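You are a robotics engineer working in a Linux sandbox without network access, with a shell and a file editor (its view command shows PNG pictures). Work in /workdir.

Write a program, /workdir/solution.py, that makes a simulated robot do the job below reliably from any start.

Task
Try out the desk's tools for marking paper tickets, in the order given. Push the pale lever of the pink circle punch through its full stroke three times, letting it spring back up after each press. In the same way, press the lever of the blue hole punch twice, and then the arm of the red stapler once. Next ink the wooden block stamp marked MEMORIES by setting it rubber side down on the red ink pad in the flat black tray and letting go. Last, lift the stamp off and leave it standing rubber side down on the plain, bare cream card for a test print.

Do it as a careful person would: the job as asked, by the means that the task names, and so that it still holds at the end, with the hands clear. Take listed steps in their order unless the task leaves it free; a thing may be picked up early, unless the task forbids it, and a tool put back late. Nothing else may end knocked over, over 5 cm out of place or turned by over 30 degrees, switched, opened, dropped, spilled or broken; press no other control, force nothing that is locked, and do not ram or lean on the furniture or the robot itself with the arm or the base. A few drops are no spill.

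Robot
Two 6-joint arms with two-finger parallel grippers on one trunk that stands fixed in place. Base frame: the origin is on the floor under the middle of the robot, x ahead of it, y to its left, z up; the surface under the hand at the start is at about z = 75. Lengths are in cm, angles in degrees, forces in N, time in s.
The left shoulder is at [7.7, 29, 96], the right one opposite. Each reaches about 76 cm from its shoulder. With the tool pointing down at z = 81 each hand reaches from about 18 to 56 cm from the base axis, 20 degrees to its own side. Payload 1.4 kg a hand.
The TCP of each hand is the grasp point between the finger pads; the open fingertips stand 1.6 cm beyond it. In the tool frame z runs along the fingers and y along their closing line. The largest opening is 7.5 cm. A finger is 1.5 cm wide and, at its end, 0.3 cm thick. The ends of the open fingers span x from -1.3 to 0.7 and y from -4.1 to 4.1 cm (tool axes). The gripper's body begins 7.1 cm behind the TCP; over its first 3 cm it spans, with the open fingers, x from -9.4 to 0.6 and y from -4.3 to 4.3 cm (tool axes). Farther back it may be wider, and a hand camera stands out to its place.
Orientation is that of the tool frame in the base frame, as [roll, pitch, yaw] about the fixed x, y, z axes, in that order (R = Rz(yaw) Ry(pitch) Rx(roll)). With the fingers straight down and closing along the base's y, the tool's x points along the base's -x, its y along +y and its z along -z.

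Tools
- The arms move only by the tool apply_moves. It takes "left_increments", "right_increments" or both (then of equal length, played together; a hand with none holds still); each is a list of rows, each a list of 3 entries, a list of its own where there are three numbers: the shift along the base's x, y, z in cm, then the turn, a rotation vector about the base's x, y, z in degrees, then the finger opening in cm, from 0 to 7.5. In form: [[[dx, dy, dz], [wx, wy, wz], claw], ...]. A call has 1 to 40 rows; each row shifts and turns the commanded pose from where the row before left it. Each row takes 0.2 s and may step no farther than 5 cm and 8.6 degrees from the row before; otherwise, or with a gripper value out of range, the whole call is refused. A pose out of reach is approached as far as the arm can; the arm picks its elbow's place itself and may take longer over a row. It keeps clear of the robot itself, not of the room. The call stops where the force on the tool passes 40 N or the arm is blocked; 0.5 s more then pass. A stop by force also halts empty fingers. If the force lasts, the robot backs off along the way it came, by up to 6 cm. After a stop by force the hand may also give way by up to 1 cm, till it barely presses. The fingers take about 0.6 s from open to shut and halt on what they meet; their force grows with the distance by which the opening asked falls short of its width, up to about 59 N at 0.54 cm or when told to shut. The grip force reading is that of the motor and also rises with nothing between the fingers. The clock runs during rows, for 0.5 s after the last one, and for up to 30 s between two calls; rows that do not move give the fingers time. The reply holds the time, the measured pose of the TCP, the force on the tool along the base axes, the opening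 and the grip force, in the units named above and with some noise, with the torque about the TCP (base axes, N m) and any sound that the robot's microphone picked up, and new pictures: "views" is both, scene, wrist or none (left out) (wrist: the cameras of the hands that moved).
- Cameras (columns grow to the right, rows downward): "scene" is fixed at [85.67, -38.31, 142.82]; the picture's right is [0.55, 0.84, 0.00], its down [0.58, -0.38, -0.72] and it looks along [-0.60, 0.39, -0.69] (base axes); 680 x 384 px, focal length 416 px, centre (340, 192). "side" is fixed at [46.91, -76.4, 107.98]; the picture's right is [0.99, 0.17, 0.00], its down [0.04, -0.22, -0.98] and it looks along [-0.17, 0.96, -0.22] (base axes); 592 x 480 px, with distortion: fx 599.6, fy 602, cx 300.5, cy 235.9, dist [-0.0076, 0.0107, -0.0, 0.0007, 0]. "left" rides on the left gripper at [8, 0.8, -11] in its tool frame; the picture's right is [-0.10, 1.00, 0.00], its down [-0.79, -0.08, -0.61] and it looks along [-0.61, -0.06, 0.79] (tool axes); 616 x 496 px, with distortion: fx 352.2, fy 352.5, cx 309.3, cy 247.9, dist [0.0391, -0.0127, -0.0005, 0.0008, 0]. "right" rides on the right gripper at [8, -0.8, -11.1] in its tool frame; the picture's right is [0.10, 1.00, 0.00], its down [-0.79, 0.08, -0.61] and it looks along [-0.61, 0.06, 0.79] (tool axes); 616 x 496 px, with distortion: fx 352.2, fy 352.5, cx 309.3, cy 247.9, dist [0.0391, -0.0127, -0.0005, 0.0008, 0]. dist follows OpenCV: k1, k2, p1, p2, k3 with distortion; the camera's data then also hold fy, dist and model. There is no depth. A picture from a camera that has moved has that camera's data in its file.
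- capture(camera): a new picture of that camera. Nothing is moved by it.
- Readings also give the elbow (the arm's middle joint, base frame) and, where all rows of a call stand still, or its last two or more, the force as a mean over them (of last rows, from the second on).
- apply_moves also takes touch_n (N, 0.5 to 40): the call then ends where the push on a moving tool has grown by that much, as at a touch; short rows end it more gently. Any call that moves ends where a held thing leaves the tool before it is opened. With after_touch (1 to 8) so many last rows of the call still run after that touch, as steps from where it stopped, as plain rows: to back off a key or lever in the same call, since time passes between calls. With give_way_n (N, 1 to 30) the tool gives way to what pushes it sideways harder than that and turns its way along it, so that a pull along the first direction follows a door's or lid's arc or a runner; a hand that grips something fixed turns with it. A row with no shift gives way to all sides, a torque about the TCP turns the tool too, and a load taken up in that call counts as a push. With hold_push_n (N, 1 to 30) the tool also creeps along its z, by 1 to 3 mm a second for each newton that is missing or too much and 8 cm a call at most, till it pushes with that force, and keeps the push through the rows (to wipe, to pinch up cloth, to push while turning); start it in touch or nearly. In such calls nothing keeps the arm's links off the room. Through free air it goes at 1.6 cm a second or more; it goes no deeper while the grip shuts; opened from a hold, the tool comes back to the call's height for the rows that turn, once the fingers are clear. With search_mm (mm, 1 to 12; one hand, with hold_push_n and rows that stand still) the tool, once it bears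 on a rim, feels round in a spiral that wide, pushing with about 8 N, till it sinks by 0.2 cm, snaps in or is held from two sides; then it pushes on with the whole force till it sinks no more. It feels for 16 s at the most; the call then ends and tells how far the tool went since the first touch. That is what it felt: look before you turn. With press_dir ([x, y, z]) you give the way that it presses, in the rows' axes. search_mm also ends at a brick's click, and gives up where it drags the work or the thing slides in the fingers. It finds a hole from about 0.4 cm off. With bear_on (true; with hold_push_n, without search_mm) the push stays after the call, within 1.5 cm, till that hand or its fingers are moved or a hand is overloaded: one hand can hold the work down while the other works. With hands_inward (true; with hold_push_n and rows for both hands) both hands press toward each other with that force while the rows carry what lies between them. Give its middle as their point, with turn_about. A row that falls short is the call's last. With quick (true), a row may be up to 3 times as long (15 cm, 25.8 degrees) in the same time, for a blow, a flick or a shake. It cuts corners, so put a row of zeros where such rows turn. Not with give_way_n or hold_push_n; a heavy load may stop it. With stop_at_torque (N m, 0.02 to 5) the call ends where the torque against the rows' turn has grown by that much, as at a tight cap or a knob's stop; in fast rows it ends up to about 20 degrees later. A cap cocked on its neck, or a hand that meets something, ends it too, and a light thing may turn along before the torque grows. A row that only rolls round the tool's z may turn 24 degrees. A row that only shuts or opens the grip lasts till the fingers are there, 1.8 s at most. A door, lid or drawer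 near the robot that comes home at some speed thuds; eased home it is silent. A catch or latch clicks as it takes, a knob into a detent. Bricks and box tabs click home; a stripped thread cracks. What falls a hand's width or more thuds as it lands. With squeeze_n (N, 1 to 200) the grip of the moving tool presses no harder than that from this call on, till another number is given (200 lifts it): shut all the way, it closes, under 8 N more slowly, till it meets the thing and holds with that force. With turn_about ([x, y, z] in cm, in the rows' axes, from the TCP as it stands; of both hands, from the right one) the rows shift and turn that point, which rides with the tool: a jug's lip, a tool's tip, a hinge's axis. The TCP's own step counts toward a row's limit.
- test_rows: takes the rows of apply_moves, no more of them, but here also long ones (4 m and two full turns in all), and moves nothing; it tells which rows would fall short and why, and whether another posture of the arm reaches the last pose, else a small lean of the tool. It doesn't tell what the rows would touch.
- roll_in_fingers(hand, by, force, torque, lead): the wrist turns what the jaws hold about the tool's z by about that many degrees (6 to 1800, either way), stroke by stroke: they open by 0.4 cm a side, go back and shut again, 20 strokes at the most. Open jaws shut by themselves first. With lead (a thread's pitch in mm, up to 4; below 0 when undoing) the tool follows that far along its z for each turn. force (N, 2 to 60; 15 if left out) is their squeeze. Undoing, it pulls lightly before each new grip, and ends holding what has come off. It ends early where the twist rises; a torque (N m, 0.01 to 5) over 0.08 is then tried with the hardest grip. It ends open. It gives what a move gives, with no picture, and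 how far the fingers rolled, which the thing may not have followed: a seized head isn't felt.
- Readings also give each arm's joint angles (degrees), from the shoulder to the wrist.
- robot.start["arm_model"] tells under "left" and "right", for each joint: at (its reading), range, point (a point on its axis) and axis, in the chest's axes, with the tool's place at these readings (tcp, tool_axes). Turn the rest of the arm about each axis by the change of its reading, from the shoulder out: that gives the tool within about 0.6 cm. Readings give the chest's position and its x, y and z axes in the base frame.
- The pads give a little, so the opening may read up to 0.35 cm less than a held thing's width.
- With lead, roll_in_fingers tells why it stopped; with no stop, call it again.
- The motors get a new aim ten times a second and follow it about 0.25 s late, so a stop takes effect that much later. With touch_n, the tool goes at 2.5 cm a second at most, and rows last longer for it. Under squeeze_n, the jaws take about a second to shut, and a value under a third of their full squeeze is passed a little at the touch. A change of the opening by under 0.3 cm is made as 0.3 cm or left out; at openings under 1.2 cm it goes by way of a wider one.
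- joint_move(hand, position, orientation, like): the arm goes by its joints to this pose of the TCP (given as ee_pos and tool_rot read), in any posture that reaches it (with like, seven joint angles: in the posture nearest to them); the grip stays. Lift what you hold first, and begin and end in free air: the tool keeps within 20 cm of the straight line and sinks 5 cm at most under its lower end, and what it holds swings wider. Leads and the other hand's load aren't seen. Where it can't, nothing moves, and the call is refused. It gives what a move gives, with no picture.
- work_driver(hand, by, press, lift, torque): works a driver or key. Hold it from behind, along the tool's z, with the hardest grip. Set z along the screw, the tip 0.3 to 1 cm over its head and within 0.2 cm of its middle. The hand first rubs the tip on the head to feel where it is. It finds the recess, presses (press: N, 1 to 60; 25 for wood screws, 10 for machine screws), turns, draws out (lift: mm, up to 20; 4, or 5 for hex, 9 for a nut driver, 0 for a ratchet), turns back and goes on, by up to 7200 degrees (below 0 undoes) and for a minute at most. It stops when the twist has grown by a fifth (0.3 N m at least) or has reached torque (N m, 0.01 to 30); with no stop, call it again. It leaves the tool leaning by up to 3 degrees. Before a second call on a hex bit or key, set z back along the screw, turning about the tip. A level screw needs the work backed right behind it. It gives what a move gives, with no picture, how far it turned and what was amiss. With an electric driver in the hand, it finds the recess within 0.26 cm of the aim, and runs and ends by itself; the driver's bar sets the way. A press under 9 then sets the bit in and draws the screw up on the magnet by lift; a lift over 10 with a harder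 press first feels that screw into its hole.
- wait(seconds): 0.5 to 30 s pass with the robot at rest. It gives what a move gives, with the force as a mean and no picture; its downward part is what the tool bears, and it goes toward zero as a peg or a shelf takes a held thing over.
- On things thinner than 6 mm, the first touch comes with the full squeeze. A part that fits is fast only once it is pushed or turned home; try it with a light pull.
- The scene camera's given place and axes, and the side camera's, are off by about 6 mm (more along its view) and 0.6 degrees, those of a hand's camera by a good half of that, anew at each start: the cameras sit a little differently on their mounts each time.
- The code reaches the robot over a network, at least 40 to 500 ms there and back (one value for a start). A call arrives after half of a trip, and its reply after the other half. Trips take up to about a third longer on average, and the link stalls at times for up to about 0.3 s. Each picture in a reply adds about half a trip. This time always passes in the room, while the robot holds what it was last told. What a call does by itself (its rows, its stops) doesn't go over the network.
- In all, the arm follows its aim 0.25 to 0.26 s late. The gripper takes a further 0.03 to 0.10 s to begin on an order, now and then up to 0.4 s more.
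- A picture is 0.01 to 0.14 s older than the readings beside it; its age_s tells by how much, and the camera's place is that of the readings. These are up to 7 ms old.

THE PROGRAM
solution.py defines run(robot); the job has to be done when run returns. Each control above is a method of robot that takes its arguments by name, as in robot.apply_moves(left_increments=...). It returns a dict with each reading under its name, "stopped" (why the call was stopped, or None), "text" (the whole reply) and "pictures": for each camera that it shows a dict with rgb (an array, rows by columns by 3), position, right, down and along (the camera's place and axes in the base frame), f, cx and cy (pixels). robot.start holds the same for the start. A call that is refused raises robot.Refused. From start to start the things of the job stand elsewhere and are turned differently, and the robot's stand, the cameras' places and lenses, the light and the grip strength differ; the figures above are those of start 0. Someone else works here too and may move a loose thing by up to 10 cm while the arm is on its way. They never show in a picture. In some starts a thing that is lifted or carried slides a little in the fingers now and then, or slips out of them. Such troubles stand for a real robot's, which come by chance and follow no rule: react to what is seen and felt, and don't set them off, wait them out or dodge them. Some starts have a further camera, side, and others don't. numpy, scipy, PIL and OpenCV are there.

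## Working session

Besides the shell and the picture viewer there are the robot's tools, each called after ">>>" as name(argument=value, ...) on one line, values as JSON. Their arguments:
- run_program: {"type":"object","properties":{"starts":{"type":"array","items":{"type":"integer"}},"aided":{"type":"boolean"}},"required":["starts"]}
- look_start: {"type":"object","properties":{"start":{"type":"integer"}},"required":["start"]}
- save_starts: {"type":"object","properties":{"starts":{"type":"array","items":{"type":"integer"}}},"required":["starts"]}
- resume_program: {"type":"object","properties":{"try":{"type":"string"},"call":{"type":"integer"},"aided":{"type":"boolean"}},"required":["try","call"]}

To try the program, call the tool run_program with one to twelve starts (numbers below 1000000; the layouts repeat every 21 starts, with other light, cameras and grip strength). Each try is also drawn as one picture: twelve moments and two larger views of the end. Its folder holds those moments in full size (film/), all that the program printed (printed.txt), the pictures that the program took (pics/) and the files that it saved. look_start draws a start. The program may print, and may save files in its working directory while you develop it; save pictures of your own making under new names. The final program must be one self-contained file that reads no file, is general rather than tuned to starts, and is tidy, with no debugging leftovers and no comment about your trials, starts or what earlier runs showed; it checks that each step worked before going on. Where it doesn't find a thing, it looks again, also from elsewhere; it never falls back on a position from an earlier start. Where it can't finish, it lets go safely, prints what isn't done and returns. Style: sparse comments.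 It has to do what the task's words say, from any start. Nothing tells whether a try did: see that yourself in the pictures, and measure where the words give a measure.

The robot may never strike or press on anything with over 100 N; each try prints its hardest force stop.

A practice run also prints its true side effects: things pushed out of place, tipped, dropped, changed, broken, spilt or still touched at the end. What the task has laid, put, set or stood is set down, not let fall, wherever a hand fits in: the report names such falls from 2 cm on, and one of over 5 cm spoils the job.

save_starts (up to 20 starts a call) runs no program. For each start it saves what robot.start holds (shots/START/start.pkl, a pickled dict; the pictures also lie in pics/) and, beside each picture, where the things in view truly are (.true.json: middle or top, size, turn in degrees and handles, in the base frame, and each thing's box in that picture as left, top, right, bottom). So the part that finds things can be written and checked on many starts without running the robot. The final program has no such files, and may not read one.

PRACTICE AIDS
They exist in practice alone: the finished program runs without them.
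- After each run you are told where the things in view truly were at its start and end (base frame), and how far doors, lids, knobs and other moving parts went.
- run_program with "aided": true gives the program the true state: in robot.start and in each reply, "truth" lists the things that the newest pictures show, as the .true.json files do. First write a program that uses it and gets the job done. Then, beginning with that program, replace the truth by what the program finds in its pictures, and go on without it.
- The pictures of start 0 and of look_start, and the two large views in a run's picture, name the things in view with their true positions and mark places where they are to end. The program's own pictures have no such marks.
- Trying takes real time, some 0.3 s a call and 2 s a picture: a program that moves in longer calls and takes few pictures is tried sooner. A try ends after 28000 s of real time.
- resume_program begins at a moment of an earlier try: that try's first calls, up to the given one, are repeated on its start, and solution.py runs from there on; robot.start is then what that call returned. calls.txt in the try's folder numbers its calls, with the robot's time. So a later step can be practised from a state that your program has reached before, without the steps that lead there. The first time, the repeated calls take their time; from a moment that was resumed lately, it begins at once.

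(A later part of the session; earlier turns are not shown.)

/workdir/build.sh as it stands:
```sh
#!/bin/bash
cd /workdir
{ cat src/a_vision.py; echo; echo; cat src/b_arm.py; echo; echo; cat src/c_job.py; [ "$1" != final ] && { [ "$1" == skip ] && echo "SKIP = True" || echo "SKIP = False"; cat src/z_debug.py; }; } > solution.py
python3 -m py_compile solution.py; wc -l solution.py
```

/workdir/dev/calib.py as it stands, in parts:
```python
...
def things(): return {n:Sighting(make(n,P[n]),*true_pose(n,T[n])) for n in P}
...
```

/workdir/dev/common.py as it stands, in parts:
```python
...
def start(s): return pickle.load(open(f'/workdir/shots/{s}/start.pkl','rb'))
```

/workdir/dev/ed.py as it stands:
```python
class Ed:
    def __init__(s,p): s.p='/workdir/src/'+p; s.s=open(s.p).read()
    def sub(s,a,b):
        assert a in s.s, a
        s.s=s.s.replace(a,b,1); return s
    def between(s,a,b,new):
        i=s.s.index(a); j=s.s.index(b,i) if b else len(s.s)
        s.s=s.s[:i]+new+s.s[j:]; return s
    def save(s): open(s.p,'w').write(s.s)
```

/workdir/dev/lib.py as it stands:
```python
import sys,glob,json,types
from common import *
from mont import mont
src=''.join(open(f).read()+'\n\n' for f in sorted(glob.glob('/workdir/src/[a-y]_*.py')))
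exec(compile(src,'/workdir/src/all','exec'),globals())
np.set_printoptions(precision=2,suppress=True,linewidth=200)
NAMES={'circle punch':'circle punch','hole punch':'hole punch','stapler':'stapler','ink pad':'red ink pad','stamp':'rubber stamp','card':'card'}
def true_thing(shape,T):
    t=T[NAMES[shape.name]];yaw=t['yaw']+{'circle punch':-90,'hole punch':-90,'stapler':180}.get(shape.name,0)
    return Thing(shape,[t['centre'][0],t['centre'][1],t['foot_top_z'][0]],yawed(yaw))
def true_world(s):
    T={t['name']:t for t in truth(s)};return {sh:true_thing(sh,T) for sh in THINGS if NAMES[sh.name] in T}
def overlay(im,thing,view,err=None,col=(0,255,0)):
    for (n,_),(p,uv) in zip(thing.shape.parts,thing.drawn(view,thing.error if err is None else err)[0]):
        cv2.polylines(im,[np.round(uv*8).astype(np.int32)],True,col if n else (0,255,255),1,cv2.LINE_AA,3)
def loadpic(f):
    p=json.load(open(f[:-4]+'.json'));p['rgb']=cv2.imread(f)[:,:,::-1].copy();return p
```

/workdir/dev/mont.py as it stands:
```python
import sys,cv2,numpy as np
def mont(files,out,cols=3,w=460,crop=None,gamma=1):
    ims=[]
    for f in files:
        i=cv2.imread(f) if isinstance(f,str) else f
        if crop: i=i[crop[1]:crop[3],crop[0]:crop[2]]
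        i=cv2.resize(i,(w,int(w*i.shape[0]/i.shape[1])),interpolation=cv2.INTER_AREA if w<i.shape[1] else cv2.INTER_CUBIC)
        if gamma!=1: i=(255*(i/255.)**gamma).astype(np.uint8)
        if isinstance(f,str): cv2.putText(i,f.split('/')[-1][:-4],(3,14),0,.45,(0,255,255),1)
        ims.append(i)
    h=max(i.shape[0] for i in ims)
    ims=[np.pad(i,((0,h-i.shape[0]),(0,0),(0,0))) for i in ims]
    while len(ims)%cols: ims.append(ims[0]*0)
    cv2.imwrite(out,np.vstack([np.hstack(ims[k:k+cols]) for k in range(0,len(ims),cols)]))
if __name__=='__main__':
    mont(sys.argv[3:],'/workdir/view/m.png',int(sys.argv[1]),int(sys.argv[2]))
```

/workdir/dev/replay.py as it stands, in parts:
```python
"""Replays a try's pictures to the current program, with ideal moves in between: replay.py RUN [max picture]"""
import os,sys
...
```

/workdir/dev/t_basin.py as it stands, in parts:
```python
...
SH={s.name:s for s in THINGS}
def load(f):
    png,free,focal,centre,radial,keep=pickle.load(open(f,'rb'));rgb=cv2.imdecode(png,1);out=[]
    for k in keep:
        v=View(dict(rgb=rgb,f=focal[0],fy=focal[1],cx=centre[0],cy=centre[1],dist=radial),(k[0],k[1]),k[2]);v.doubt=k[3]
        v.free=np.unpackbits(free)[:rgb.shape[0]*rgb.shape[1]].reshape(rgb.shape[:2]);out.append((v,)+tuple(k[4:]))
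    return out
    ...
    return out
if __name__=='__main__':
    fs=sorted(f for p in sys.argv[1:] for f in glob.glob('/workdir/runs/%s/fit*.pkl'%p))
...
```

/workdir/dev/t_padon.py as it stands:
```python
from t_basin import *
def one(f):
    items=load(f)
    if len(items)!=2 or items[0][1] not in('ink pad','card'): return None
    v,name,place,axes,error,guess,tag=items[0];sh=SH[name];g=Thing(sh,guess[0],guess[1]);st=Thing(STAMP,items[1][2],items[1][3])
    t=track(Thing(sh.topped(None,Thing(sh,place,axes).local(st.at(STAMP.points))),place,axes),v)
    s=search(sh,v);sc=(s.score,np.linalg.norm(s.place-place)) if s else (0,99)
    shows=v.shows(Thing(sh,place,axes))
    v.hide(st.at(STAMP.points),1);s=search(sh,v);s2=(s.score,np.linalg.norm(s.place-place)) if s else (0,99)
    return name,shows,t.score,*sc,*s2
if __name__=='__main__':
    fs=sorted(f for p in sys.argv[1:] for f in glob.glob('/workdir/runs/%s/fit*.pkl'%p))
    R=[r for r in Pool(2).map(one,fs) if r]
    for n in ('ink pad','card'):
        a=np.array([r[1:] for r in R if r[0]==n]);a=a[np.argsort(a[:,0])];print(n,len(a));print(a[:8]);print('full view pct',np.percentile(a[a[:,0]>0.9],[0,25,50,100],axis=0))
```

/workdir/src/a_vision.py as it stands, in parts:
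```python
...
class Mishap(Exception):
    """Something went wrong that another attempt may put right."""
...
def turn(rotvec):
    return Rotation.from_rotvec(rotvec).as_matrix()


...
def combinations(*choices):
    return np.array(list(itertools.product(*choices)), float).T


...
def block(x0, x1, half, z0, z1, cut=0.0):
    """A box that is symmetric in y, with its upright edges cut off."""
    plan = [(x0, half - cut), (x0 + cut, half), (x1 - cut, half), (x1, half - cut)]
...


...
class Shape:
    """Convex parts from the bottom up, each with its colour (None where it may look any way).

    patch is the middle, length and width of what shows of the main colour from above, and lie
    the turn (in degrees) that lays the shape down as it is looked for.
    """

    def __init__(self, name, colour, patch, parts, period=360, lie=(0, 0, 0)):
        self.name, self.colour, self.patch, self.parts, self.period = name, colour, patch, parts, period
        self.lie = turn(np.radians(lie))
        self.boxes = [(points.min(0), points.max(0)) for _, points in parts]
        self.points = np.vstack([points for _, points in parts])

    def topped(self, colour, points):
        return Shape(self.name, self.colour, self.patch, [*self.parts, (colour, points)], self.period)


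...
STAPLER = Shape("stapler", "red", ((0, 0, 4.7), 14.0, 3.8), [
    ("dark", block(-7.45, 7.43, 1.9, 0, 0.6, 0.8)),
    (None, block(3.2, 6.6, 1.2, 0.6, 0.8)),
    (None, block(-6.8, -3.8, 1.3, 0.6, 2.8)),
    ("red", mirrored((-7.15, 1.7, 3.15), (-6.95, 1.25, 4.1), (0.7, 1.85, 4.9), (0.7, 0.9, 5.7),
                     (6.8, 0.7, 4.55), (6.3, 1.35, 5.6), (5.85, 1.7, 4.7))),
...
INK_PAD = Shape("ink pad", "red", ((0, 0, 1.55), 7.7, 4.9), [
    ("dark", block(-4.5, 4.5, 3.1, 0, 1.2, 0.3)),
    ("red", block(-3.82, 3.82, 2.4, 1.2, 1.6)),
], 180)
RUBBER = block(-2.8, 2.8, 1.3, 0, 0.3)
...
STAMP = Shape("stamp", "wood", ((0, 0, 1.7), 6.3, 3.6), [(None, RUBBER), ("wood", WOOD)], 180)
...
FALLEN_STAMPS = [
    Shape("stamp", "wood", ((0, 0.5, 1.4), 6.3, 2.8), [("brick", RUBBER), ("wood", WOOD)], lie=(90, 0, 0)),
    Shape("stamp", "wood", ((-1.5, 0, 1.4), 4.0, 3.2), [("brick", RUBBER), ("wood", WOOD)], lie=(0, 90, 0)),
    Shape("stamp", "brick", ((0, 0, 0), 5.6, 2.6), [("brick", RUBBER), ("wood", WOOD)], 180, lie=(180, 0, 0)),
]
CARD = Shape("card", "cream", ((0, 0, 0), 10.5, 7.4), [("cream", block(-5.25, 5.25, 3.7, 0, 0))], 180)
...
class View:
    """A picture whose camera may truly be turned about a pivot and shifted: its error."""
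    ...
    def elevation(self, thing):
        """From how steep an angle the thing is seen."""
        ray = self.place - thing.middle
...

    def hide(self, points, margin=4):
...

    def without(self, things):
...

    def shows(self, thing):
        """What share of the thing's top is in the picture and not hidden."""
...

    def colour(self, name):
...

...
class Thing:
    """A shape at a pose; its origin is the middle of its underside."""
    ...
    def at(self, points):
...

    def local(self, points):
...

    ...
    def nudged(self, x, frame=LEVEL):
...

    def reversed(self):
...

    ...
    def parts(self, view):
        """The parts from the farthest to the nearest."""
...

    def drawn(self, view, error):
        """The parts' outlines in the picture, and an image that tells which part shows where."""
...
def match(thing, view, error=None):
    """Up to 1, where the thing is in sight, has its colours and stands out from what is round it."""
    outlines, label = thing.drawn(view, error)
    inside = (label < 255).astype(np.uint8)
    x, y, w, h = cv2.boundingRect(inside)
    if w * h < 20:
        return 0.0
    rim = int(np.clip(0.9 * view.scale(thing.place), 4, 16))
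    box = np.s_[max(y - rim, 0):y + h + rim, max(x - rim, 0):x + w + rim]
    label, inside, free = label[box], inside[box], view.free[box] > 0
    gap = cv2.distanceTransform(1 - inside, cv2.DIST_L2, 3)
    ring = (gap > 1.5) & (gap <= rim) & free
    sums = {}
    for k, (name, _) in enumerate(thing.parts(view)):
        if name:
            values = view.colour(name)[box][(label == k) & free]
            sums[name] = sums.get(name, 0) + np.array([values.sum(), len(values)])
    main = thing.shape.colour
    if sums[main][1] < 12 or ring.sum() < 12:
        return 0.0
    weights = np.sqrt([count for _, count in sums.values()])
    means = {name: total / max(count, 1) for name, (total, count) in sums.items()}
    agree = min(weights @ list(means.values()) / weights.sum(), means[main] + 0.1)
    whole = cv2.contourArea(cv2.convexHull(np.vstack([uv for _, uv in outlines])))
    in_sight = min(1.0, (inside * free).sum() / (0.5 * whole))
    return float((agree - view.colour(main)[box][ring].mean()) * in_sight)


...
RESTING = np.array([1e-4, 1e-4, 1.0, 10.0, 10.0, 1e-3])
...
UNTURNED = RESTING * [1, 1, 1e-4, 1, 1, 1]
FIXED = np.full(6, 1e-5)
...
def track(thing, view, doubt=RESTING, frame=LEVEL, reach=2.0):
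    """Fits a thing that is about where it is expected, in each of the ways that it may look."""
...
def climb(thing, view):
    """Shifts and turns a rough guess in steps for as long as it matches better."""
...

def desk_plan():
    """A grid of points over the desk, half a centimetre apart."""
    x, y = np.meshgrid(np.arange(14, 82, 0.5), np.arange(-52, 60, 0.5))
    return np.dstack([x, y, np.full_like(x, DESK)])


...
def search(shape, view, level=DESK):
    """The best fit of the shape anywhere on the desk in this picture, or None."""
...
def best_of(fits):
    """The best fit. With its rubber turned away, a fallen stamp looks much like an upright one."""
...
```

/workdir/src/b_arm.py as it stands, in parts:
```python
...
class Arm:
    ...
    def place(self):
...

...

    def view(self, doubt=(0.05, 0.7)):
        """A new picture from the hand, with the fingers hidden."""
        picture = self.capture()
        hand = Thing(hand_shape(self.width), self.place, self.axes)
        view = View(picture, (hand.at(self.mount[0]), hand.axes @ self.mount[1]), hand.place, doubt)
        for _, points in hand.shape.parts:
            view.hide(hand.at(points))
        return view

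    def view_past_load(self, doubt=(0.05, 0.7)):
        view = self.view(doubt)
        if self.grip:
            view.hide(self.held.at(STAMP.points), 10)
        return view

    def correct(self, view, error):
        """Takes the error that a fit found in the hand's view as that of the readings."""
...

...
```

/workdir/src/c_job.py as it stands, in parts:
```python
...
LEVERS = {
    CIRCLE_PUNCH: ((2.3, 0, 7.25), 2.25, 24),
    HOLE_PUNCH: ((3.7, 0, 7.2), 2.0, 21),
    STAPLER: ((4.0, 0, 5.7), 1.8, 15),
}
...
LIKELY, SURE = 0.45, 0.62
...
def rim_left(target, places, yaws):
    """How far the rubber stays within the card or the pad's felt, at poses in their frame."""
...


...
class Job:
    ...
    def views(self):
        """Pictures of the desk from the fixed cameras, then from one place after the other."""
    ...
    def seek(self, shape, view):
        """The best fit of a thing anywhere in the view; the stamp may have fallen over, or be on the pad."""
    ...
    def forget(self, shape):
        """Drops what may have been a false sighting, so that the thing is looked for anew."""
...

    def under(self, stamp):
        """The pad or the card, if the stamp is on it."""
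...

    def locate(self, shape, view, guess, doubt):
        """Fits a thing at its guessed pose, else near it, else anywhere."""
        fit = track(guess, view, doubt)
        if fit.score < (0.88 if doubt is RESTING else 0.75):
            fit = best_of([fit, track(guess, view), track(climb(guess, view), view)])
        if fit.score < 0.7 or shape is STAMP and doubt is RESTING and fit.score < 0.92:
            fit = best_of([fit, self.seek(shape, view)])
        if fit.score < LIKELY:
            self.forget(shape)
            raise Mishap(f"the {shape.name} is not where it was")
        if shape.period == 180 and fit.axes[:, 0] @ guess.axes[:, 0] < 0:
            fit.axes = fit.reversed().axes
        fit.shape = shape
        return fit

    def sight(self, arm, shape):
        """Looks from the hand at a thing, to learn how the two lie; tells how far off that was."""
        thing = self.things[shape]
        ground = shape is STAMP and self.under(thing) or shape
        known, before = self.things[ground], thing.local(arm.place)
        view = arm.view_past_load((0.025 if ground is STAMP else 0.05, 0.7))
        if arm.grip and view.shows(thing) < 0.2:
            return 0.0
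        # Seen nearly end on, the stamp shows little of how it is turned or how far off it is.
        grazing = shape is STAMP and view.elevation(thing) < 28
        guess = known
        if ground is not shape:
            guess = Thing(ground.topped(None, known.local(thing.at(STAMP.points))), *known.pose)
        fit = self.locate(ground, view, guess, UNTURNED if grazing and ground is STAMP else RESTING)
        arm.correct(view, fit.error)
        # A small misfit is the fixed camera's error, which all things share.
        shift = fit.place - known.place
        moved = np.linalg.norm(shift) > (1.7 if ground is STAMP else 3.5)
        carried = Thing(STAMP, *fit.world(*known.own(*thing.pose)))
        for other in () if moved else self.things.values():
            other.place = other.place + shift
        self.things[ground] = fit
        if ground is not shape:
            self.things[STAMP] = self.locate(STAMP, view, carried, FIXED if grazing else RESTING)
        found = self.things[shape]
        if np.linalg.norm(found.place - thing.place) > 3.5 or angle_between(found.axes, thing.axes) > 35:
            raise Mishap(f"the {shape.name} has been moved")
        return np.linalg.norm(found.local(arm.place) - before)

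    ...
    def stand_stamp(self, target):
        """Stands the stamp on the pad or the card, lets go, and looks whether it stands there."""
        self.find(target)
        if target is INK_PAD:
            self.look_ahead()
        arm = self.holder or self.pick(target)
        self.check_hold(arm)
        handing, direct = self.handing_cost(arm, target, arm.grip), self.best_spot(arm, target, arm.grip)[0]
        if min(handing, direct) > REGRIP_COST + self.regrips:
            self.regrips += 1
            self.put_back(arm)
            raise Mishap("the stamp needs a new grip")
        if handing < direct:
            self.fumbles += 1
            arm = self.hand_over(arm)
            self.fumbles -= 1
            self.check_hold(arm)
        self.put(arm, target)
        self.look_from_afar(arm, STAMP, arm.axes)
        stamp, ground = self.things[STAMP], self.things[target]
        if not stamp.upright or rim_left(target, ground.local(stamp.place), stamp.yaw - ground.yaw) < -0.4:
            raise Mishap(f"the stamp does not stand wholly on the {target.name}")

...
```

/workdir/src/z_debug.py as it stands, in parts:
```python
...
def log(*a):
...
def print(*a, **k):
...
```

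```bash
cd /workdir && python3 - <<'EOF'
import glob,re,collections,numpy as np
D=collections.defaultdict(list)
for f in sorted(glob.glob('runs/02[5-8]_*/log.txt')+glob.glob('runs/031_*/log.txt')):
    L=[re.match(r'FIT (\d+) (\w+) ([a-z ]+?)( FALLEN.*?\])?(\*)? ([\d.]+) \[',l) for l in open(f)];L=[m for m in L if m]
    c=collections.Counter(m[1] for m in L)
    for m in L: D[m[2],m[3],bool(m[4]),c[m[1]]].append((float(m[6]),f[5:-8],m[1]))
for k,v in sorted(D.items()):
    v.sort();print(k,len(v),np.percentile([x[0] for x in v],[5,50]),v[:4])
EOF
```

```text
('held', 'stamp', False, 1) 14 [0.88  0.925] [(0.88, '025_start84', '15'), (0.88, '031_start4203', '22'), (0.9, '025_start84', '18'), (0.9, '026_start1025', '21')]
('hold', 'stamp', False, 1) 119 [0.798 0.92 ] [(0.67, '028_start1024', '17'), (0.73, '027_start1016', '19'), (0.76, '026_start1026', '12'), (0.76, '027_start1018', '17')]
('hold', 'stamp', True, 1) 2 [0.9215 0.935 ] [(0.92, '025_start84', '3'), (0.95, '025_start84', '6')]
('sight', 'card', False, 1) 53 [0.85 0.97] [(0.6, '027_start1016', '20'), (0.75, '027_start1021', '21'), (0.85, '026_start1023', '25'), (0.85, '028_start1009', '21')]
('sight', 'card', False, 2) 25 [0.83 0.88] [(0.79, '026_start1023', '27'), (0.83, '028_start1020', '24'), (0.83, '028_start1028', '24'), (0.83, '031_start4203', '28')]
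('sight', 'circle punch', False, 1) 105 [0.94 0.95] [(0.59, '027_start1018', '1'), (0.93, '026_start1023', '3'), (0.93, '027_start1019', '1'), (0.94, '026_start1008', '5')]
('sight', 'hole punch', False, 1) 76 [0.92 0.94] [(0.9, '027_start1016', '5'), (0.9, '028_start1017', '5'), (0.91, '028_start1027', '5'), (0.92, '026_start1010', '5')]
('sight', 'ink pad', False, 1) 54 [0.896 0.94 ] [(0.72, '027_start1019', '17'), (0.85, '025_start84', '8'), (0.87, '026_start1010', '14'), (0.91, '026_start1023', '14')]
('sight', 'ink pad', False, 2) 76 [0.72  0.865] [(0.49, '028_start1027', '18'), (0.7, '028_start1024', '20'), (0.71, '027_start1018', '20'), (0.72, '026_start1023', '16')]
('sight', 'stamp', False, 1) 62 [0.83  0.965] [(0.26, '026_start1011', '13'), (0.5, '026_start1008', '13'), (0.72, '028_start1017', '11'), (0.83, '026_start1011', '11')]
('sight', 'stamp', False, 2) 101 [0.79 0.93] [(0.73, '026_start1013', '23'), (0.75, '027_start1015', '24'), (0.75, '027_start1018', '25'), (0.78, '026_start1008', '32')]
('sight', 'stamp', True, 1) 4 [0.8845 0.93  ] [(0.88, '025_start84', '1'), (0.91, '025_start84', '2'), (0.95, '025_start84', '4'), (0.96, '025_start84', '5')]
('sight', 'stapler', False, 1) 52 [0.9255 0.94  ] [(0.75, '027_start1019', '10'), (0.92, '027_start1016', '9'), (0.92, '027_start1019', '11'), (0.93, '026_start1013', '8')]
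```

```bash
cd /workdir/dev && cat > t_false.py <<'EOF'
"""Best false fits: the true thing is hidden, in the fixed views and in hand views."""
from t_basin import *
def means_of(thing,view):
    outlines,label=thing.drawn(view,thing.error);out={}
    for k,(n,_) in enumerate(thing.parts(view)):
        if n: out.setdefault(n,[]).append(view.colour(n)[(label==k)&(view.free>0)])
    return {n:round(float(np.concatenate(v).mean()),2) if len(np.concatenate(v)) else -1 for n,v in out.items()}
def one(job):
    if job[0]=='fixed':
        s0=start(job[1])
        if job[2] not in s0['pictures']: return []
        v=View(s0['pictures'][job[2]]);W=true_world(job[1])
    else:
        v=load(job[1])[0][0];v.doubt=np.repeat((0.05,0.7),3);W=true_world(int(job[1].split('start')[1].split('/')[0])%21)
    out=[]
    for sh in (INK_PAD,CARD,STAMP,STAPLER):
        if sh not in W: continue
        u=v.without([t for k,t in W.items() if k in LEVERS and k is not sh])
        if job[0]=='fixed':
            f=search(sh,u)
            if f and np.linalg.norm(f.place-W[sh].place)<3: out.append((sh.name,job[0],True,f.score,means_of(f,u),job[1:]))
        for k in (W[sh],)+((W[INK_PAD],W[CARD]) if sh is STAMP and job[0]=='hand' else ()):
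            u.hide(k.at(np.vstack([k.shape.points+d for d in ([3,3,2],[3,-3,2],[-3,3,0],[-3,-3,0])])),3)
        f=best_of(search(w,u) for w in ([sh,*FALLEN_STAMPS] if sh is STAMP else [sh]))
        if f: out.append((sh.name,job[0],False,f.score,means_of(f,u),f.place.round(),job[1:]))
    return out
if __name__=='__main__':
    jobs=[('fixed',s,c) for s in range(0,40) for c in('scene','side')]+[('hand',f) for f in sorted(glob.glob('/workdir/runs/02[78]*/fit*.pkl'))[::4]]
    R=sum(Pool(2).map(one,jobs),[]);pickle.dump(R,open('/tmp/false.pkl','wb'))
    for n in('ink pad','card','stamp','stapler'):
        for kind in('fixed','hand'):
            for true in(True,False):
                r=sorted([x for x in R if x[:3]==(n,kind,true)],key=lambda x:x[3]*(1 if true else -1))
                if r:
                    print(n,kind,true,len(r),np.percentile([x[3] for x in r],[10,50,90]))
                    for x in r[:4]: print('    %.2f'%x[3],*x[4:])
EOF
time OMP_NUM_THREADS=1 timeout 570 python3 t_false.py
```

```text
ink pad fixed True 79 [0.7  0.78 0.87]
    0.61 {'dark': 0.69, 'red': 0.53} (32, 'side')
    0.65 {'dark': 0.72, 'red': 0.58} (13, 'side')
    0.66 {'dark': 0.68, 'red': 0.63} (6, 'side')
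    0.66 {'dark': 0.68, 'red': 0.63} (34, 'side')
ink pad fixed False 80 [0.31 0.4  0.48]
    0.53 {'dark': 0.02, 'red': 0.98} [74. 22. 75.] (8, 'scene')
    0.52 {'dark': 0.0, 'red': 0.86} [ 57. -32.  75.] (37, 'scene')
    0.50 {'dark': 0.0, 'red': 0.82} [ 53. -37.  75.] (11, 'scene')
    0.50 {'dark': 0.23, 'red': 0.71} [56. 20. 75.] (16, 'scene')
ink pad hand False 73 [0.23 0.38 0.46]
    0.55 {'dark': 0.0, 'red': 0.9} [ 55. -37.  75.] ('/workdir/runs/027_start1021/fit04.pkl',)
    0.49 {'dark': 0.0, 'red': 0.89} [ 57. -40.  75.] ('/workdir/runs/027_start1019/fit10.pkl',)
    0.48 {'dark': 0.13, 'red': 0.99} [73. 24. 75.] ('/workdir/runs/027_start1012/fit17.pkl',)
    0.48 {'dark': 0.0, 'red': 0.9} [ 56. -36.  75.] ('/workdir/runs/027_start1018/fit03.pkl',)
card fixed True 80 [0.88 0.94 0.96]
    0.74 {'cream': 0.74} (20, 'side')
    0.82 {'cream': 0.82} (37, 'side')
    0.82 {'cream': 0.82} (27, 'side')
    0.85 {'cream': 0.85} (39, 'side')
card fixed False 63 [0.19 0.32 0.41]
    0.49 {'cream': 0.87} [ 24. -24.  75.] (9, 'side')
    0.45 {'cream': 0.63} [33.  8. 75.] (32, 'scene')
    0.45 {'cream': 0.55} [39.  2. 75.] (39, 'scene')
    0.45 {'cream': 0.47} [66. 54. 75.] (9, 'scene')
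card hand False 37 [0.18 0.25 0.41]
    0.61 {'cream': 0.83} [ 67. -40.  75.] ('/workdir/runs/027_start1019/fit22.pkl',)
    0.54 {'cream': 0.57} [ 82. -64.  75.] ('/workdir/runs/027_start1016/fit22.pkl',)
    0.43 {'cream': 0.48} [56. 35. 75.] ('/workdir/runs/027_start1016/fit18.pkl',)
    0.42 {'cream': 0.48} [33. 11. 75.] ('/workdir/runs/027_start1019/fit02.pkl',)
stamp fixed True 78 [0.7  0.89 0.96]
    0.50 {'wood': 0.5} (7, 'scene')
    0.60 {'wood': 0.63} (2, 'scene')
    0.63 {'wood': 0.95} (27, 'side')
    0.65 {'wood': 0.65} (12, 'side')
stamp fixed False 80 [0.32 0.44 0.59]
    0.71 {'wood': 0.96} [20.  1. 75.] (39, 'side')
    0.67 {'wood': 0.73} [79. 34. 75.] (23, 'scene')
    0.66 {'wood': 0.68} [78. 31. 75.] (8, 'scene')
    0.65 {'brick': 0.54, 'wood': 0.73} [79. 40. 76.] (34, 'scene')
stamp hand False 63 [0.18 0.33 0.58]
    0.96 {'wood': 0.97, 'brick': -1} [30. 25. 77.] ('/workdir/runs/028_start1024/fit14.pkl',)
    0.81 {'brick': -1, 'wood': 0.99} [46. 11. 77.] ('/workdir/runs/027_start1019/fit22.pkl',)
    0.76 {'brick': -1, 'wood': 0.76} [76. 16. 76.] ('/workdir/runs/028_start1020/fit10.pkl',)
    0.72 {'wood': 0.84} [65. 14. 75.] ('/workdir/runs/027_start1015/fit06.pkl',)
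stapler fixed True 75 [0.83 0.9  0.94]
    0.64 {'dark': 0.12, 'red': 0.93} (0, 'side')
    0.72 {'dark': 0.64, 'red': 0.94} (30, 'side')
    0.73 {'dark': 0.85, 'red': 0.92} (33, 'side')
    0.80 {'dark': 0.62, 'red': 0.9} (23, 'scene')
stapler fixed False 80 [0.38 0.47 0.59]
    0.69 {'dark': 0.4, 'red': 0.91} [45. 22. 75.] (21, 'scene')
    0.64 {'dark': 0.0, 'red': 0.92} [ 58. -37.  75.] (11, 'scene')
    0.64 {'dark': 0.0, 'red': 0.97} [63. 21. 75.] (15, 'scene')
    0.64 {'dark': 0.36, 'red': 0.82} [44. 24. 75.] (29, 'scene')
stapler hand False 71 [0.22 0.39 0.48]
    0.61 {'dark': 0.96, 'red': 0.76} [46. 22. 75.] ('/workdir/runs/027_start1022/fit09.pkl',)
    0.57 {'dark': 0.36, 'red': 0.74} [43. 30. 75.] ('/workdir/runs/027_start1016/fit10.pkl',)
    0.53 {'dark': 0.8, 'red': 0.43} [40. 22. 75.] ('/workdir/runs/027_start1012/fit13.pkl',)
    0.53 {'dark': 0.74, 'red': 0.65} [49. 30. 75.] ('/workdir/runs/027_start1018/fit11.pkl',)
real	1m54.830s
user	3m42.799s
sys	0m2.554s
```

```bash
cd /workdir/dev && cat > t_top.py <<'EOF'
from t_basin import *
import time
def scan(thing,view,step=1.2,n=5):
    shifts=combinations(*[np.arange(-n,n+1)*step]*2,[0]).T
    return max((Thing(thing.shape,thing.place+d,thing.axes) for d in shifts),key=lambda t:match(t,view))
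def one(f):
    items=load(f)
    if len(items)!=2 or items[0][1] not in('ink pad','card'): return []
    v,name,place,axes,error,guess,tag=items[0];sh=SH[name];st=Thing(STAMP,items[1][2],items[1][3]);G=Thing(sh,place,axes)
    rng=np.random.default_rng(len(f)+int(f[-6:-4]));out=[]
    ref=track(Thing(sh.topped(None,G.local(st.at(STAMP.points))),place,axes),v)
    for k in range(2):
        pts=G.local(st.nudged(np.r_[0,0,rng.normal()*0.05,rng.normal(size=2)*0.4,0]).at(STAMP.points))
        a=rng.uniform(0,6.3);r=rng.uniform(2.5,5);x=np.r_[0,0,rng.normal()*0.08,r*np.cos(a),r*np.sin(a),0]
        g=Thing(sh.topped(None,pts),place,axes).nudged(x);w=Thing(sh.topped('wood',pts),*g.pose)
        t=track(g,v);t0=time.time()
        row=[best_of([t,track(climb(g,v),v)]),best_of([t,track(climb(scan(g,v),v),v)])];dt=time.time()-t0
        row+=[best_of([t,track(Thing(g.shape,*climb(scan(w,v),v).pose),v)]),best_of([t,track(scan(g,v,1.0,6),v)])]
        out.append((name,f,ref.score,[(x.score,np.linalg.norm(x.place-ref.place)) for x in row],dt))
    return out
if __name__=='__main__':
    fs=sorted(f for p in sys.argv[1:] for f in glob.glob('/workdir/runs/%s/fit*.pkl'%p))
    R=sum(Pool(2).map(one,fs),[])
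    for n in ('ink pad','card'):
        r=[x for x in R if x[0]==n];a=np.array([x[3] for x in r]);bad=a[:,:,1]>1
        print(n,len(r),'bad climb/scan/woodscan/scanonly',bad.sum(0),'time',np.mean([x[4] for x in r]))
        for x,b in zip(r,bad):
            if b[1:].any(): print(x[1][14:],'%.2f'%x[2],np.round(x[3],2).tolist())
EOF
time OMP_NUM_THREADS=1 timeout 570 python3 t_top.py '02[678]*' '031*'
```

```text
ink pad 146 bad climb/scan/woodscan/scanonly [62  2  2  2] time 0.13117861421140906
026_start1013/fit18.pkl 0.86 [[0.67, 1.35], [0.67, 1.35], [0.67, 1.35], [0.67, 1.35]]
027_start1021/fit18.pkl 0.89 [[0.77, 1.27], [0.77, 1.27], [0.77, 1.27], [0.77, 1.27]]
card 48 bad climb/scan/woodscan/scanonly [24  1  0  0] time 0.10387461384137471
026_start1025/fit27.pkl 0.96 [[0.95, 0.01], [0.82, 5.62], [0.95, 0.01], [0.95, 0.01]]
real	0m41.844s
user	1m14.915s
sys	0m1.674s
```

```bash
cd /workdir/dev && python3 - <<'EOF'
from ed import Ed
Ed('a_vision.py').sub('''def desk_plan():
''','''def scan(thing, view):
    """The shift of a rough guess that matches best, of those up to 6 cm."""
    shifts = combinations(range(-6, 7), range(-6, 7), [0]).T
    guesses = (Thing(thing.shape, thing.place + shift, thing.axes) for shift in shifts)
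    return max(guesses, key=lambda guess: match(guess, view))


def desk_plan():
''').sub('''    patch is the middle, length and width of what shows of the main colour from above, and lie
    the turn (in degrees) that lays the shape down as it is looked for.
    """

    def __init__(self, name, colour, patch, parts, period=360, lie=(0, 0, 0)):
        self.name, self.colour, self.patch, self.parts, self.period = name, colour, patch, parts, period
        self.lie = turn(np.radians(lie))
''','''    patch is the middle, length and width of what shows of the main colour from above, lie the
    turn (in degrees) that lays the shape down as it is looked for, and mark a second colour
    that has to show.
    """

    def __init__(self, name, colour, patch, parts, period=360, lie=(0, 0, 0), mark=None):
        self.name, self.colour, self.patch, self.parts, self.period = name, colour, patch, parts, period
        self.lie, self.mark = turn(np.radians(lie)), mark or colour
''').sub('''    def topped(self, colour, points):
        return Shape(self.name, self.colour, self.patch, [*self.parts, (colour, points)], self.period)
''','''    def topped(self, points):
        return Shape(self.name, self.colour, self.patch, [*self.parts, (None, points)], self.period, mark=self.mark)
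''').sub('''    ("red", block(-3.82, 3.82, 2.4, 1.2, 1.6)),
], 180)''','''    ("red", block(-3.82, 3.82, 2.4, 1.2, 1.6)),
], 180, mark="dark")''').sub('''weights.sum(), means[main] + 0.1)''','''weights.sum(), means[main] + 0.1, means[thing.shape.mark] + 0.1)''').save()
Ed('c_job.py').sub('track(climb(guess, view), view)','track(scan(guess, view), view)').sub('ground.topped(None, known','ground.topped(known').save()
EOF
sed -i 's/track(climb(g,v),v)/track(scan(g,v),v)/' t_basin.py; sed -i 's/topped(None,/topped(/' t_padon.py
cd .. && ./build.sh && cd dev && time OMP_NUM_THREADS=1 timeout 570 python3 t_basin.py '02[78]*' '031*'
cat > t_rim.py <<'EOF'
from t_basin import *
rows=[];dark=[]
from t_false import means_of
for d in sorted(glob.glob('/workdir/runs/02[678]*')+glob.glob('/workdir/runs/03[1-9]*')):
    fs=sorted(glob.glob(d+'/fit*.pkl'))
    if not fs: continue
    it=load(fs[-1])
    if len(it)==2 and it[0][1]=='card':
        c,s=Thing(CARD,*it[0][2:4]),Thing(STAMP,*it[1][2:4]);rows.append((round(float(rim_left(CARD,c.local(s.place),s.yaw-c.yaw)),2),round(float(np.linalg.norm(c.place-s.place)),1),d[14:]))
    for f in fs:
        it=load(f)
        if it[0][1]=='ink pad':
            v,name,place,axes,error=it[0][:5];t=Thing(INK_PAD,place,axes)
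            if len(it)==2: t=Thing(INK_PAD.topped(t.local(Thing(STAMP,*it[1][2:4]).at(STAMP.points))),place,axes)
            t=track(t,v);dark.append((means_of(t,v)['dark'],round(t.score,2),len(it),f[14:]))
print(sorted(rows));print(len(dark),sorted(dark)[:8])
EOF
OMP_NUM_THREADS=1 python3 t_rim.py
```

```text
1447 solution.py
circle punch 142 ref [0.93 0.94 0.94 0.95] bad track/old/climb/new [77 37  0  0] bad scores new []
hole punch 104 ref [0.9  0.91 0.92 0.94] bad track/old/climb/new [12  3  0  0] bad scores new []
stapler 70 ref [0.8  0.92 0.94 0.94] bad track/old/climb/new [10  8  0  0] bad scores new []
ink pad 72 ref [0.72 0.91 0.93 0.94] bad track/old/climb/new [41  6  0  0] bad scores new []
stamp 82 ref [0.72 0.85 0.92 0.97] bad track/old/climb/new [37  7  0  0] bad scores new []
card 74 ref [0.6  0.82 0.95 0.97] bad track/old/climb/new [6 2 1 1] bad scores new [0.9]
[(0.28, 0.6, '026_start1025'), (0.45, 0.8, '026_start1023'), (0.8, 1.4, '028_start1028'), (0.81, 0.6, '026_start1010'), (0.84, 1.5, '031_start4220'), (0.88, 0.3, '028_start1027'), (0.91, 0.2, '026_start1013'), (0.91, 1.6, '031_start4203'), (1.27, 0.6, '031_start4207'), (1.29, 0.6, '026_start1026'), (1.34, 0.5, '027_start1012'), (1.36, 0.9, '027_start1022'), (1.37, 0.5, '027_start1021'), (1.4, 0.3, '027_start1019'), (1.59, 0.6, '026_start1014'), (1.6, 0.8, '026_start1008'), (1.65, 0.8, '027_start1011'), (1.84, 0.6, '028_start1020'), (1.85, 0.5, '027_start1015'), (1.87, 0.4, '027_start1016'), (2.0, 0.2, '028_start1024'), (2.16, 0.3, '027_start1018'), (2.17, 0.2, '028_start1009'), (2.43, 0.1, '028_start1017')]
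125 [(0.54, 0.42, 2, '028_start1027/fit18.pkl'), (0.67, 0.67, 2, '027_start1018/fit20.pkl'), (0.7, 0.72, 2, '027_start1022/fit18.pkl'), (0.71, 0.76, 2, '027_start1016/fit18.pkl'), (0.75, 0.73, 2, '028_start1009/fit18.pkl'), (0.75, 0.8, 2, '026_start1008/fit27.pkl'), (0.79, 0.82, 2, '026_start1008/fit26.pkl'), (0.8, 0.81, 2, '031_start4207/fit18.pkl')]
real	0m54.335s
user	1m43.538s
sys	0m3.922s
```

```bash
cd /workdir && python3 dev/mont.py 3 460 runs/028_start1027/fit{17,18,19}.jpg; grep -E "^FIT (17|18|19) " runs/028_start1027/log.txt
```

```text
FIT 17 sight ink pad 0.91 [41.76 27.26 75.  ] yaw 169 pitch -0 err [0.89 0.72] -0.17
FIT 17 sight stamp 0.95 [42.15 27.39 76.6 ] yaw -11 pitch -0 err [ 0. -0.] 0.00
FIT 18 sight ink pad 0.49 [41.8  27.18 75.  ] yaw 167 pitch -0 err [2.62 0.88] 0.07
FIT 18 sight stamp 0.93 [42.2 27.3 76.6] yaw -13 pitch -0 err [ 0. -0.] -0.00
FIT 19 hold stamp 0.92 [41.25 27.25 78.87] yaw -14 pitch -3 err [-0. -0.] -0.00
```

View /workdir/view/m.png

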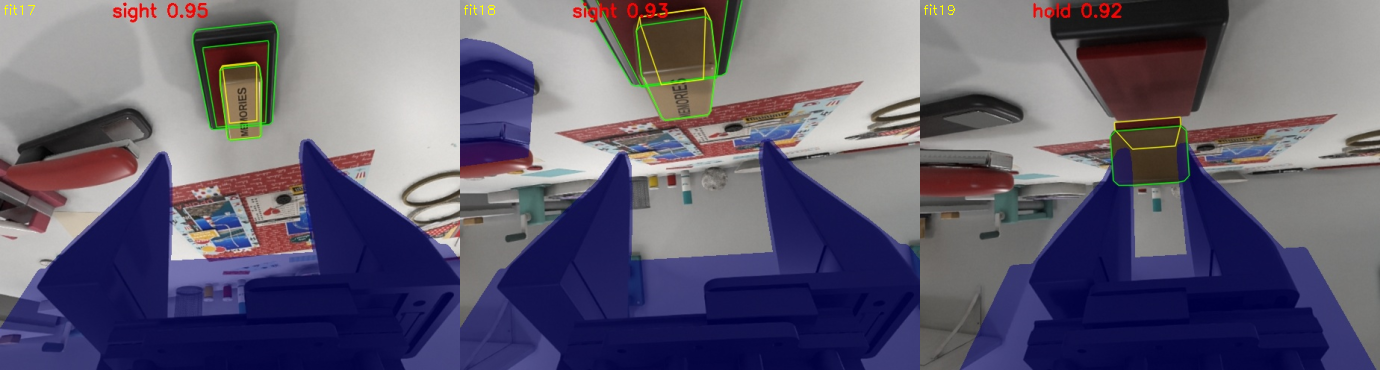

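```bash
cd /workdir/dev && python3 - <<'EOF'
from ed import Ed
Ed('a_vision.py').sub('''def scan(thing, view):
    """The shift of a rough guess that matches best, of those up to 6 cm."""
    shifts = combinations(range(-6, 7), range(-6, 7), [0]).T
    guesses = (Thing(thing.shape, thing.place + shift, thing.axes) for shift in shifts)
    return max(guesses, key=lambda guess: match(guess, view))
''','''def follow(thing, view, doubt=RESTING):
    """Fits a thing where it is expected, else up to 6 cm from there."""
    fit = track(thing, view, doubt)
    if fit.score > (0.88 if doubt is RESTING else 0.75):
        return fit
    shifts = combinations(range(-6, 7), range(-6, 7), [0]).T
    guesses = (Thing(thing.shape, thing.place + shift, thing.axes) for shift in shifts)
    return best_of([fit, track(thing, view), track(max(guesses, key=lambda guess: match(guess, view)), view)])
''').save()
e=Ed('c_job.py')
e.between('    def locate(self, shape, view, guess, doubt):','        arm.correct(view, fit.error)\n        # A small','''    def locate(self, guess, view, doubt):
        """Fits a thing at or near its guessed pose, else anywhere."""
        shape, fit = guess.shape, follow(guess, view, doubt)
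        if fit.score < 0.7 or shape is STAMP and doubt is RESTING and fit.score < 0.92:
            fit = best_of([fit, self.seek(shape, view)])
        if fit.score < LIKELY:
            self.forget(shape)
            raise Mishap(f"the {shape.name} is not where it was")
        if shape.period == 180 and fit.axes[:, 0] @ guess.axes[:, 0] < 0:
            fit.axes = fit.reversed().axes
        return fit

    def footing(self, stamp, view):
        """A fit of the pad or the card, if the stamp is on it and enough of it shows."""
        shape = self.under(stamp)
        if not shape:
            return None
        ground = self.things[shape]
        fit = follow(Thing(shape.topped(ground.local(stamp.at(STAMP.points))), *ground.pose), view)
        fit.shape = shape
        return fit if fit.score > SURE else None

    def sight(self, arm, shape):
        """Looks from the hand at a thing, to learn how the two lie; tells how far off that was."""
        thing = self.things[shape]
        before, view = thing.local(arm.place), arm.view_past_load()
        if arm.grip and view.shows(thing) < 0.2:
            return 0.0
        # The stamp alone shows little of the hand's tilt; seen end on, little of its own turn or range.
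        grazing = shape is STAMP and view.elevation(thing) < 28
        fit = shape is STAMP and self.footing(thing, view)
        if not fit:
            view.doubt[:3] /= 2 if shape is STAMP else 1
            fit = self.locate(thing, view, UNTURNED if grazing else RESTING)
        ground, known = fit.shape, self.things[fit.shape]
''')
e.sub('self.locate(STAMP, view, carried, FIXED','self.locate(carried, view, FIXED')
e.sub('''        if not stamp.upright or rim_left(target, ground.local(stamp.place), stamp.yaw - ground.yaw) < -0.4:
''','''        rim = rim_left(target, ground.local(stamp.place), stamp.yaw - ground.yaw)
        if not stamp.upright or rim < (0 if target is CARD else -0.4):
''')
e.save()
Ed('b_arm.py').sub('''    def view_past_load(self, doubt=(0.05, 0.7)):
        view = self.view(doubt)
''','''    def view_past_load(self):
        view = self.view((0.05, 0.7))
''').sub('def view(self, doubt=(0.05, 0.7)):','def view(self, doubt):').save()
EOF
grep -n "\.view(\|view_past_load(" ../src/*.py; cd .. && ./build.sh; cd dev; sed -i 's/track(scan(g,v),v)/follow(g,v)/' t_basin.py
OMP_NUM_THREADS=1 python3 replay.py 030_start4207 183; grep FIT ../view/replay/log.txt | tail -2
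for r in 4203 4220; do OMP_NUM_THREADS=1 python3 replay.py 030_start$r;  awk '/PRESS stapler/,/XXX/' ../view/replay/log.txt | grep -v "^  #" | grep -v "^   off"| cut -c1-200 | head -36; done
```

```text
../src/b_arm.py:176:    def view_past_load(self):
../src/b_arm.py:177:        view = self.view((0.05, 0.7))
../src/c_job.py:131:                yield arm.view_past_load()
../src/c_job.py:202:        before, view = thing.local(arm.place), arm.view_past_load()
../src/c_job.py:380:        view, before = arm.view(EXACT), arm.grip
../src/c_job.py:454:        view = taker.view((0.02, 0.5))
1457 solution.py
FIT 17 sight ink pad 0.77 [42.31 25.44 75.  ] yaw 59 pitch 0 err [ 1.08 -1.01] -0.06
FIT 17 sight stamp 0.93 [42.26 24.9  76.6 ] yaw 50 pitch -0 err [0. 0.] 0.00
PRESS stapler left head -21 tilt 10
PIC 133_left.png
FIT 8 sight stapler 0.94 [46.98 10.42 75.  ] yaw 92 pitch 0 err [-1.39 -3.47] -0.05
PIC 137_left.png
FIT 9 sight stapler 0.94 [47.17 10.26 75.  ] yaw 93 pitch 0 err [-0.54 -0.69] -0.16
AHEAD 2.2s
GRIP 0.1s left [0.   0.   2.13] head -29 tilt 40 w3 direct 0.00 handing inf
PIC 153_left.png
FIT 10 sight stamp 0.97 [38.74 16.67 75.  ] yaw -27 pitch -0 err [ 0.48 -1.22] 0.59
GRIP 0.1s left [0.   0.   2.13] head -27 tilt 40 w3 direct 0.00 handing inf
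PIC 157_left.png
FIT 11 sight stamp* 0.92 [39.12 16.17 75.  ] yaw -32 pitch -0 err [0.32 0.4 ] 1.09
PIC 161_left.png
FIT 12 sight stamp* 0.89 [39.12 16.34 75.  ] yaw -27 pitch -0 err [ 0.2  -0.02] -0.01
CLOSE left grip [0.   0.   2.13] head 0 tilt 40 F [0, 0, 0] w 2.9
PIC 169_left.png
FIT 13 hold stamp* 0.95 [38.39 16.54 77.74] yaw -27 pitch 6 err [-0.  0.] -0.00
    grip [0.19 0.02 1.64] head 1 tilt 33
PIC 172_left.png
FIT 14 sight ink pad 0.94 [49.81 28.98 75.  ] yaw 131 pitch 0 err [-1.52 -1.23] -0.93
PIC 178_left.png
FIT 15 sight ink pad 0.92 [49.7  29.03 75.  ] yaw 130 pitch 0 err [1.26 0.6 ] 0.43
PIC 180_left.png
FIT 16 hold stamp* 0.94 [49.61 29.05 79.94] yaw -49 pitch -7 err [ 0. -0.] 0.00
    grip [ 0.07 -0.01  1.86] head 0 tilt 39
DOWN miss 3.40 head -49 tilt 39 room [9.36] leeway 9.8
PIC 193_left.png
FIT 17 sight ink pad 0.89 [50.08 28.85 75.  ] yaw 131 pitch 0 err [-0.33 -0.33] -0.46
FIT 17 sight stamp 0.97 [50.18 28.87 76.6 ] yaw -50 pitch -0 err [-0. -0.] 0.00
GRIP 0.3s left [-2.1  0.   2.1] head -50 tilt 55 w3 direct 1.73 handing 1.12
PIC 196_left.png
FIT 18 sight ink pad 0.89 [50.13 28.84 75.  ] yaw 131 pitch 0 err [-0.16 -0.35] -0.05
FIT 18 sight stamp 0.97 [50.23 28.86 76.6 ] yaw -50 pitch -0 err [-0. -0.] 0.00
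GRIP 0.2s left [-2.1  0.   2.1] head -50 tilt 55 w3 direct 1.87 handing 1.13
PIC 202_left.png
FIT 19 sight ink pad 0.79 [50.34 28.78 75.  ] yaw 130 pitch 0 err [1.33 0.31] 0.73
```

```bash
cd /workdir/dev; r=4203; OMP_NUM_THREADS=1 python3 replay.py 030_start$r;  awk '/PIC 202/,/XXX/' ../view/replay/log.txt | grep -v "^  #" | cut -c1-200 | head -46; python3 mont.py 6 250 $(ls ../runs/030_start4203/pics/*.png | tail -n 16); r=4220;  OMP_NUM_THREADS=1 python3 replay.py 030_start$r;  cat ../view/replay/log.txt | grep -v "^  #" | grep -v "^   off"| cut -c1-200 | head; ls ../runs/030_start4220/pics/*.png | xargs -n1 basename | tr '\n' ' '
```

```text
PIC 202_left.png
FIT 19 sight ink pad 0.79 [50.34 28.78 75.  ] yaw 130 pitch 0 err [1.33 0.31] 0.73
FIT 19 sight stamp* 0.88 [50.44 28.8  76.6 ] yaw -50 pitch -0 err [-0.  0.] -0.00
   off [-0.    0.    1.18] [-0.35 -6.   -0.11] change 0.763961198395735
CLOSE left grip [-2.1  0.   2.1] head 0 tilt 55 F [0, 0, 0] w 2.9
PIC 209_left.png
FIT 20 hold stamp 0.95 [49.89 28.71 78.97] yaw -50 pitch -1 err [ 0. -0.] -0.00
    grip [-2.08 -0.03  1.75] head 0 tilt 55
MEET 0.5s [31.  3. 79.] -90.00000000000001
PIC 220_left.png
FIT 21 hold stamp 0.95 [31.04  2.72 79.61] yaw -90 pitch 0 err [0. 0.] -0.00
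    grip [-2.08 -0.03  1.74] head 0 tilt 55
PIC 222_right.png
FIT 22 held stamp* 0.57 [30.49  4.94 78.2 ] yaw -90 pitch 1 err [ 0.22 -0.03] 0.24
   off [ 0.03 -0.1   0.42]
PIC 225_right.png
FIT 23 held stamp* 0.92 [30.51  4.34 78.2 ] yaw -90 pitch 1 err [ 0.27 -0.48] -1.46
   off [ 0.02  0.5  -1.04]
CLOSE right grip [2.2 0.  2.1] head -180 tilt 49 F [0, 0, 0] w 2.900000000000001
PIC 237_left.png
DIVERGED wanted right
    grip [2.2 0.  2.1] head -180 tilt 49
PIC 001_scene.png
PIC 011_right.png
DIVERGED wanted side
SURVEY 2.0s circle punch [47.65 -4.47 75.  ] 178 0.82; hole punch [ 48.85 -21.84  75.  ] -180 0.92; stapler [46.68 10.41 75.  ] 91 0.85; ink pad [45.33 37.54 75.  ] 20 0.59; stamp [41.1  19.03 75.  ] 
000_left.png 000_right.png 000_scene.png 000_side.png 001_scene.png 011_right.png 016_right.png 040_right.png 066_right.png 090_right.png 095_right.png 113_right.png 136_left.png 139_left.png 157_left.png 162_left.png 166_scene.png 170_left.png 175_left.png 181_left.png 185_left.png 189_left.png 191_left.png 206_left.png 209_left.png 214_left.png 220_left.png 225_left.png 229_left.png 231_left.png 255_left.png 
```

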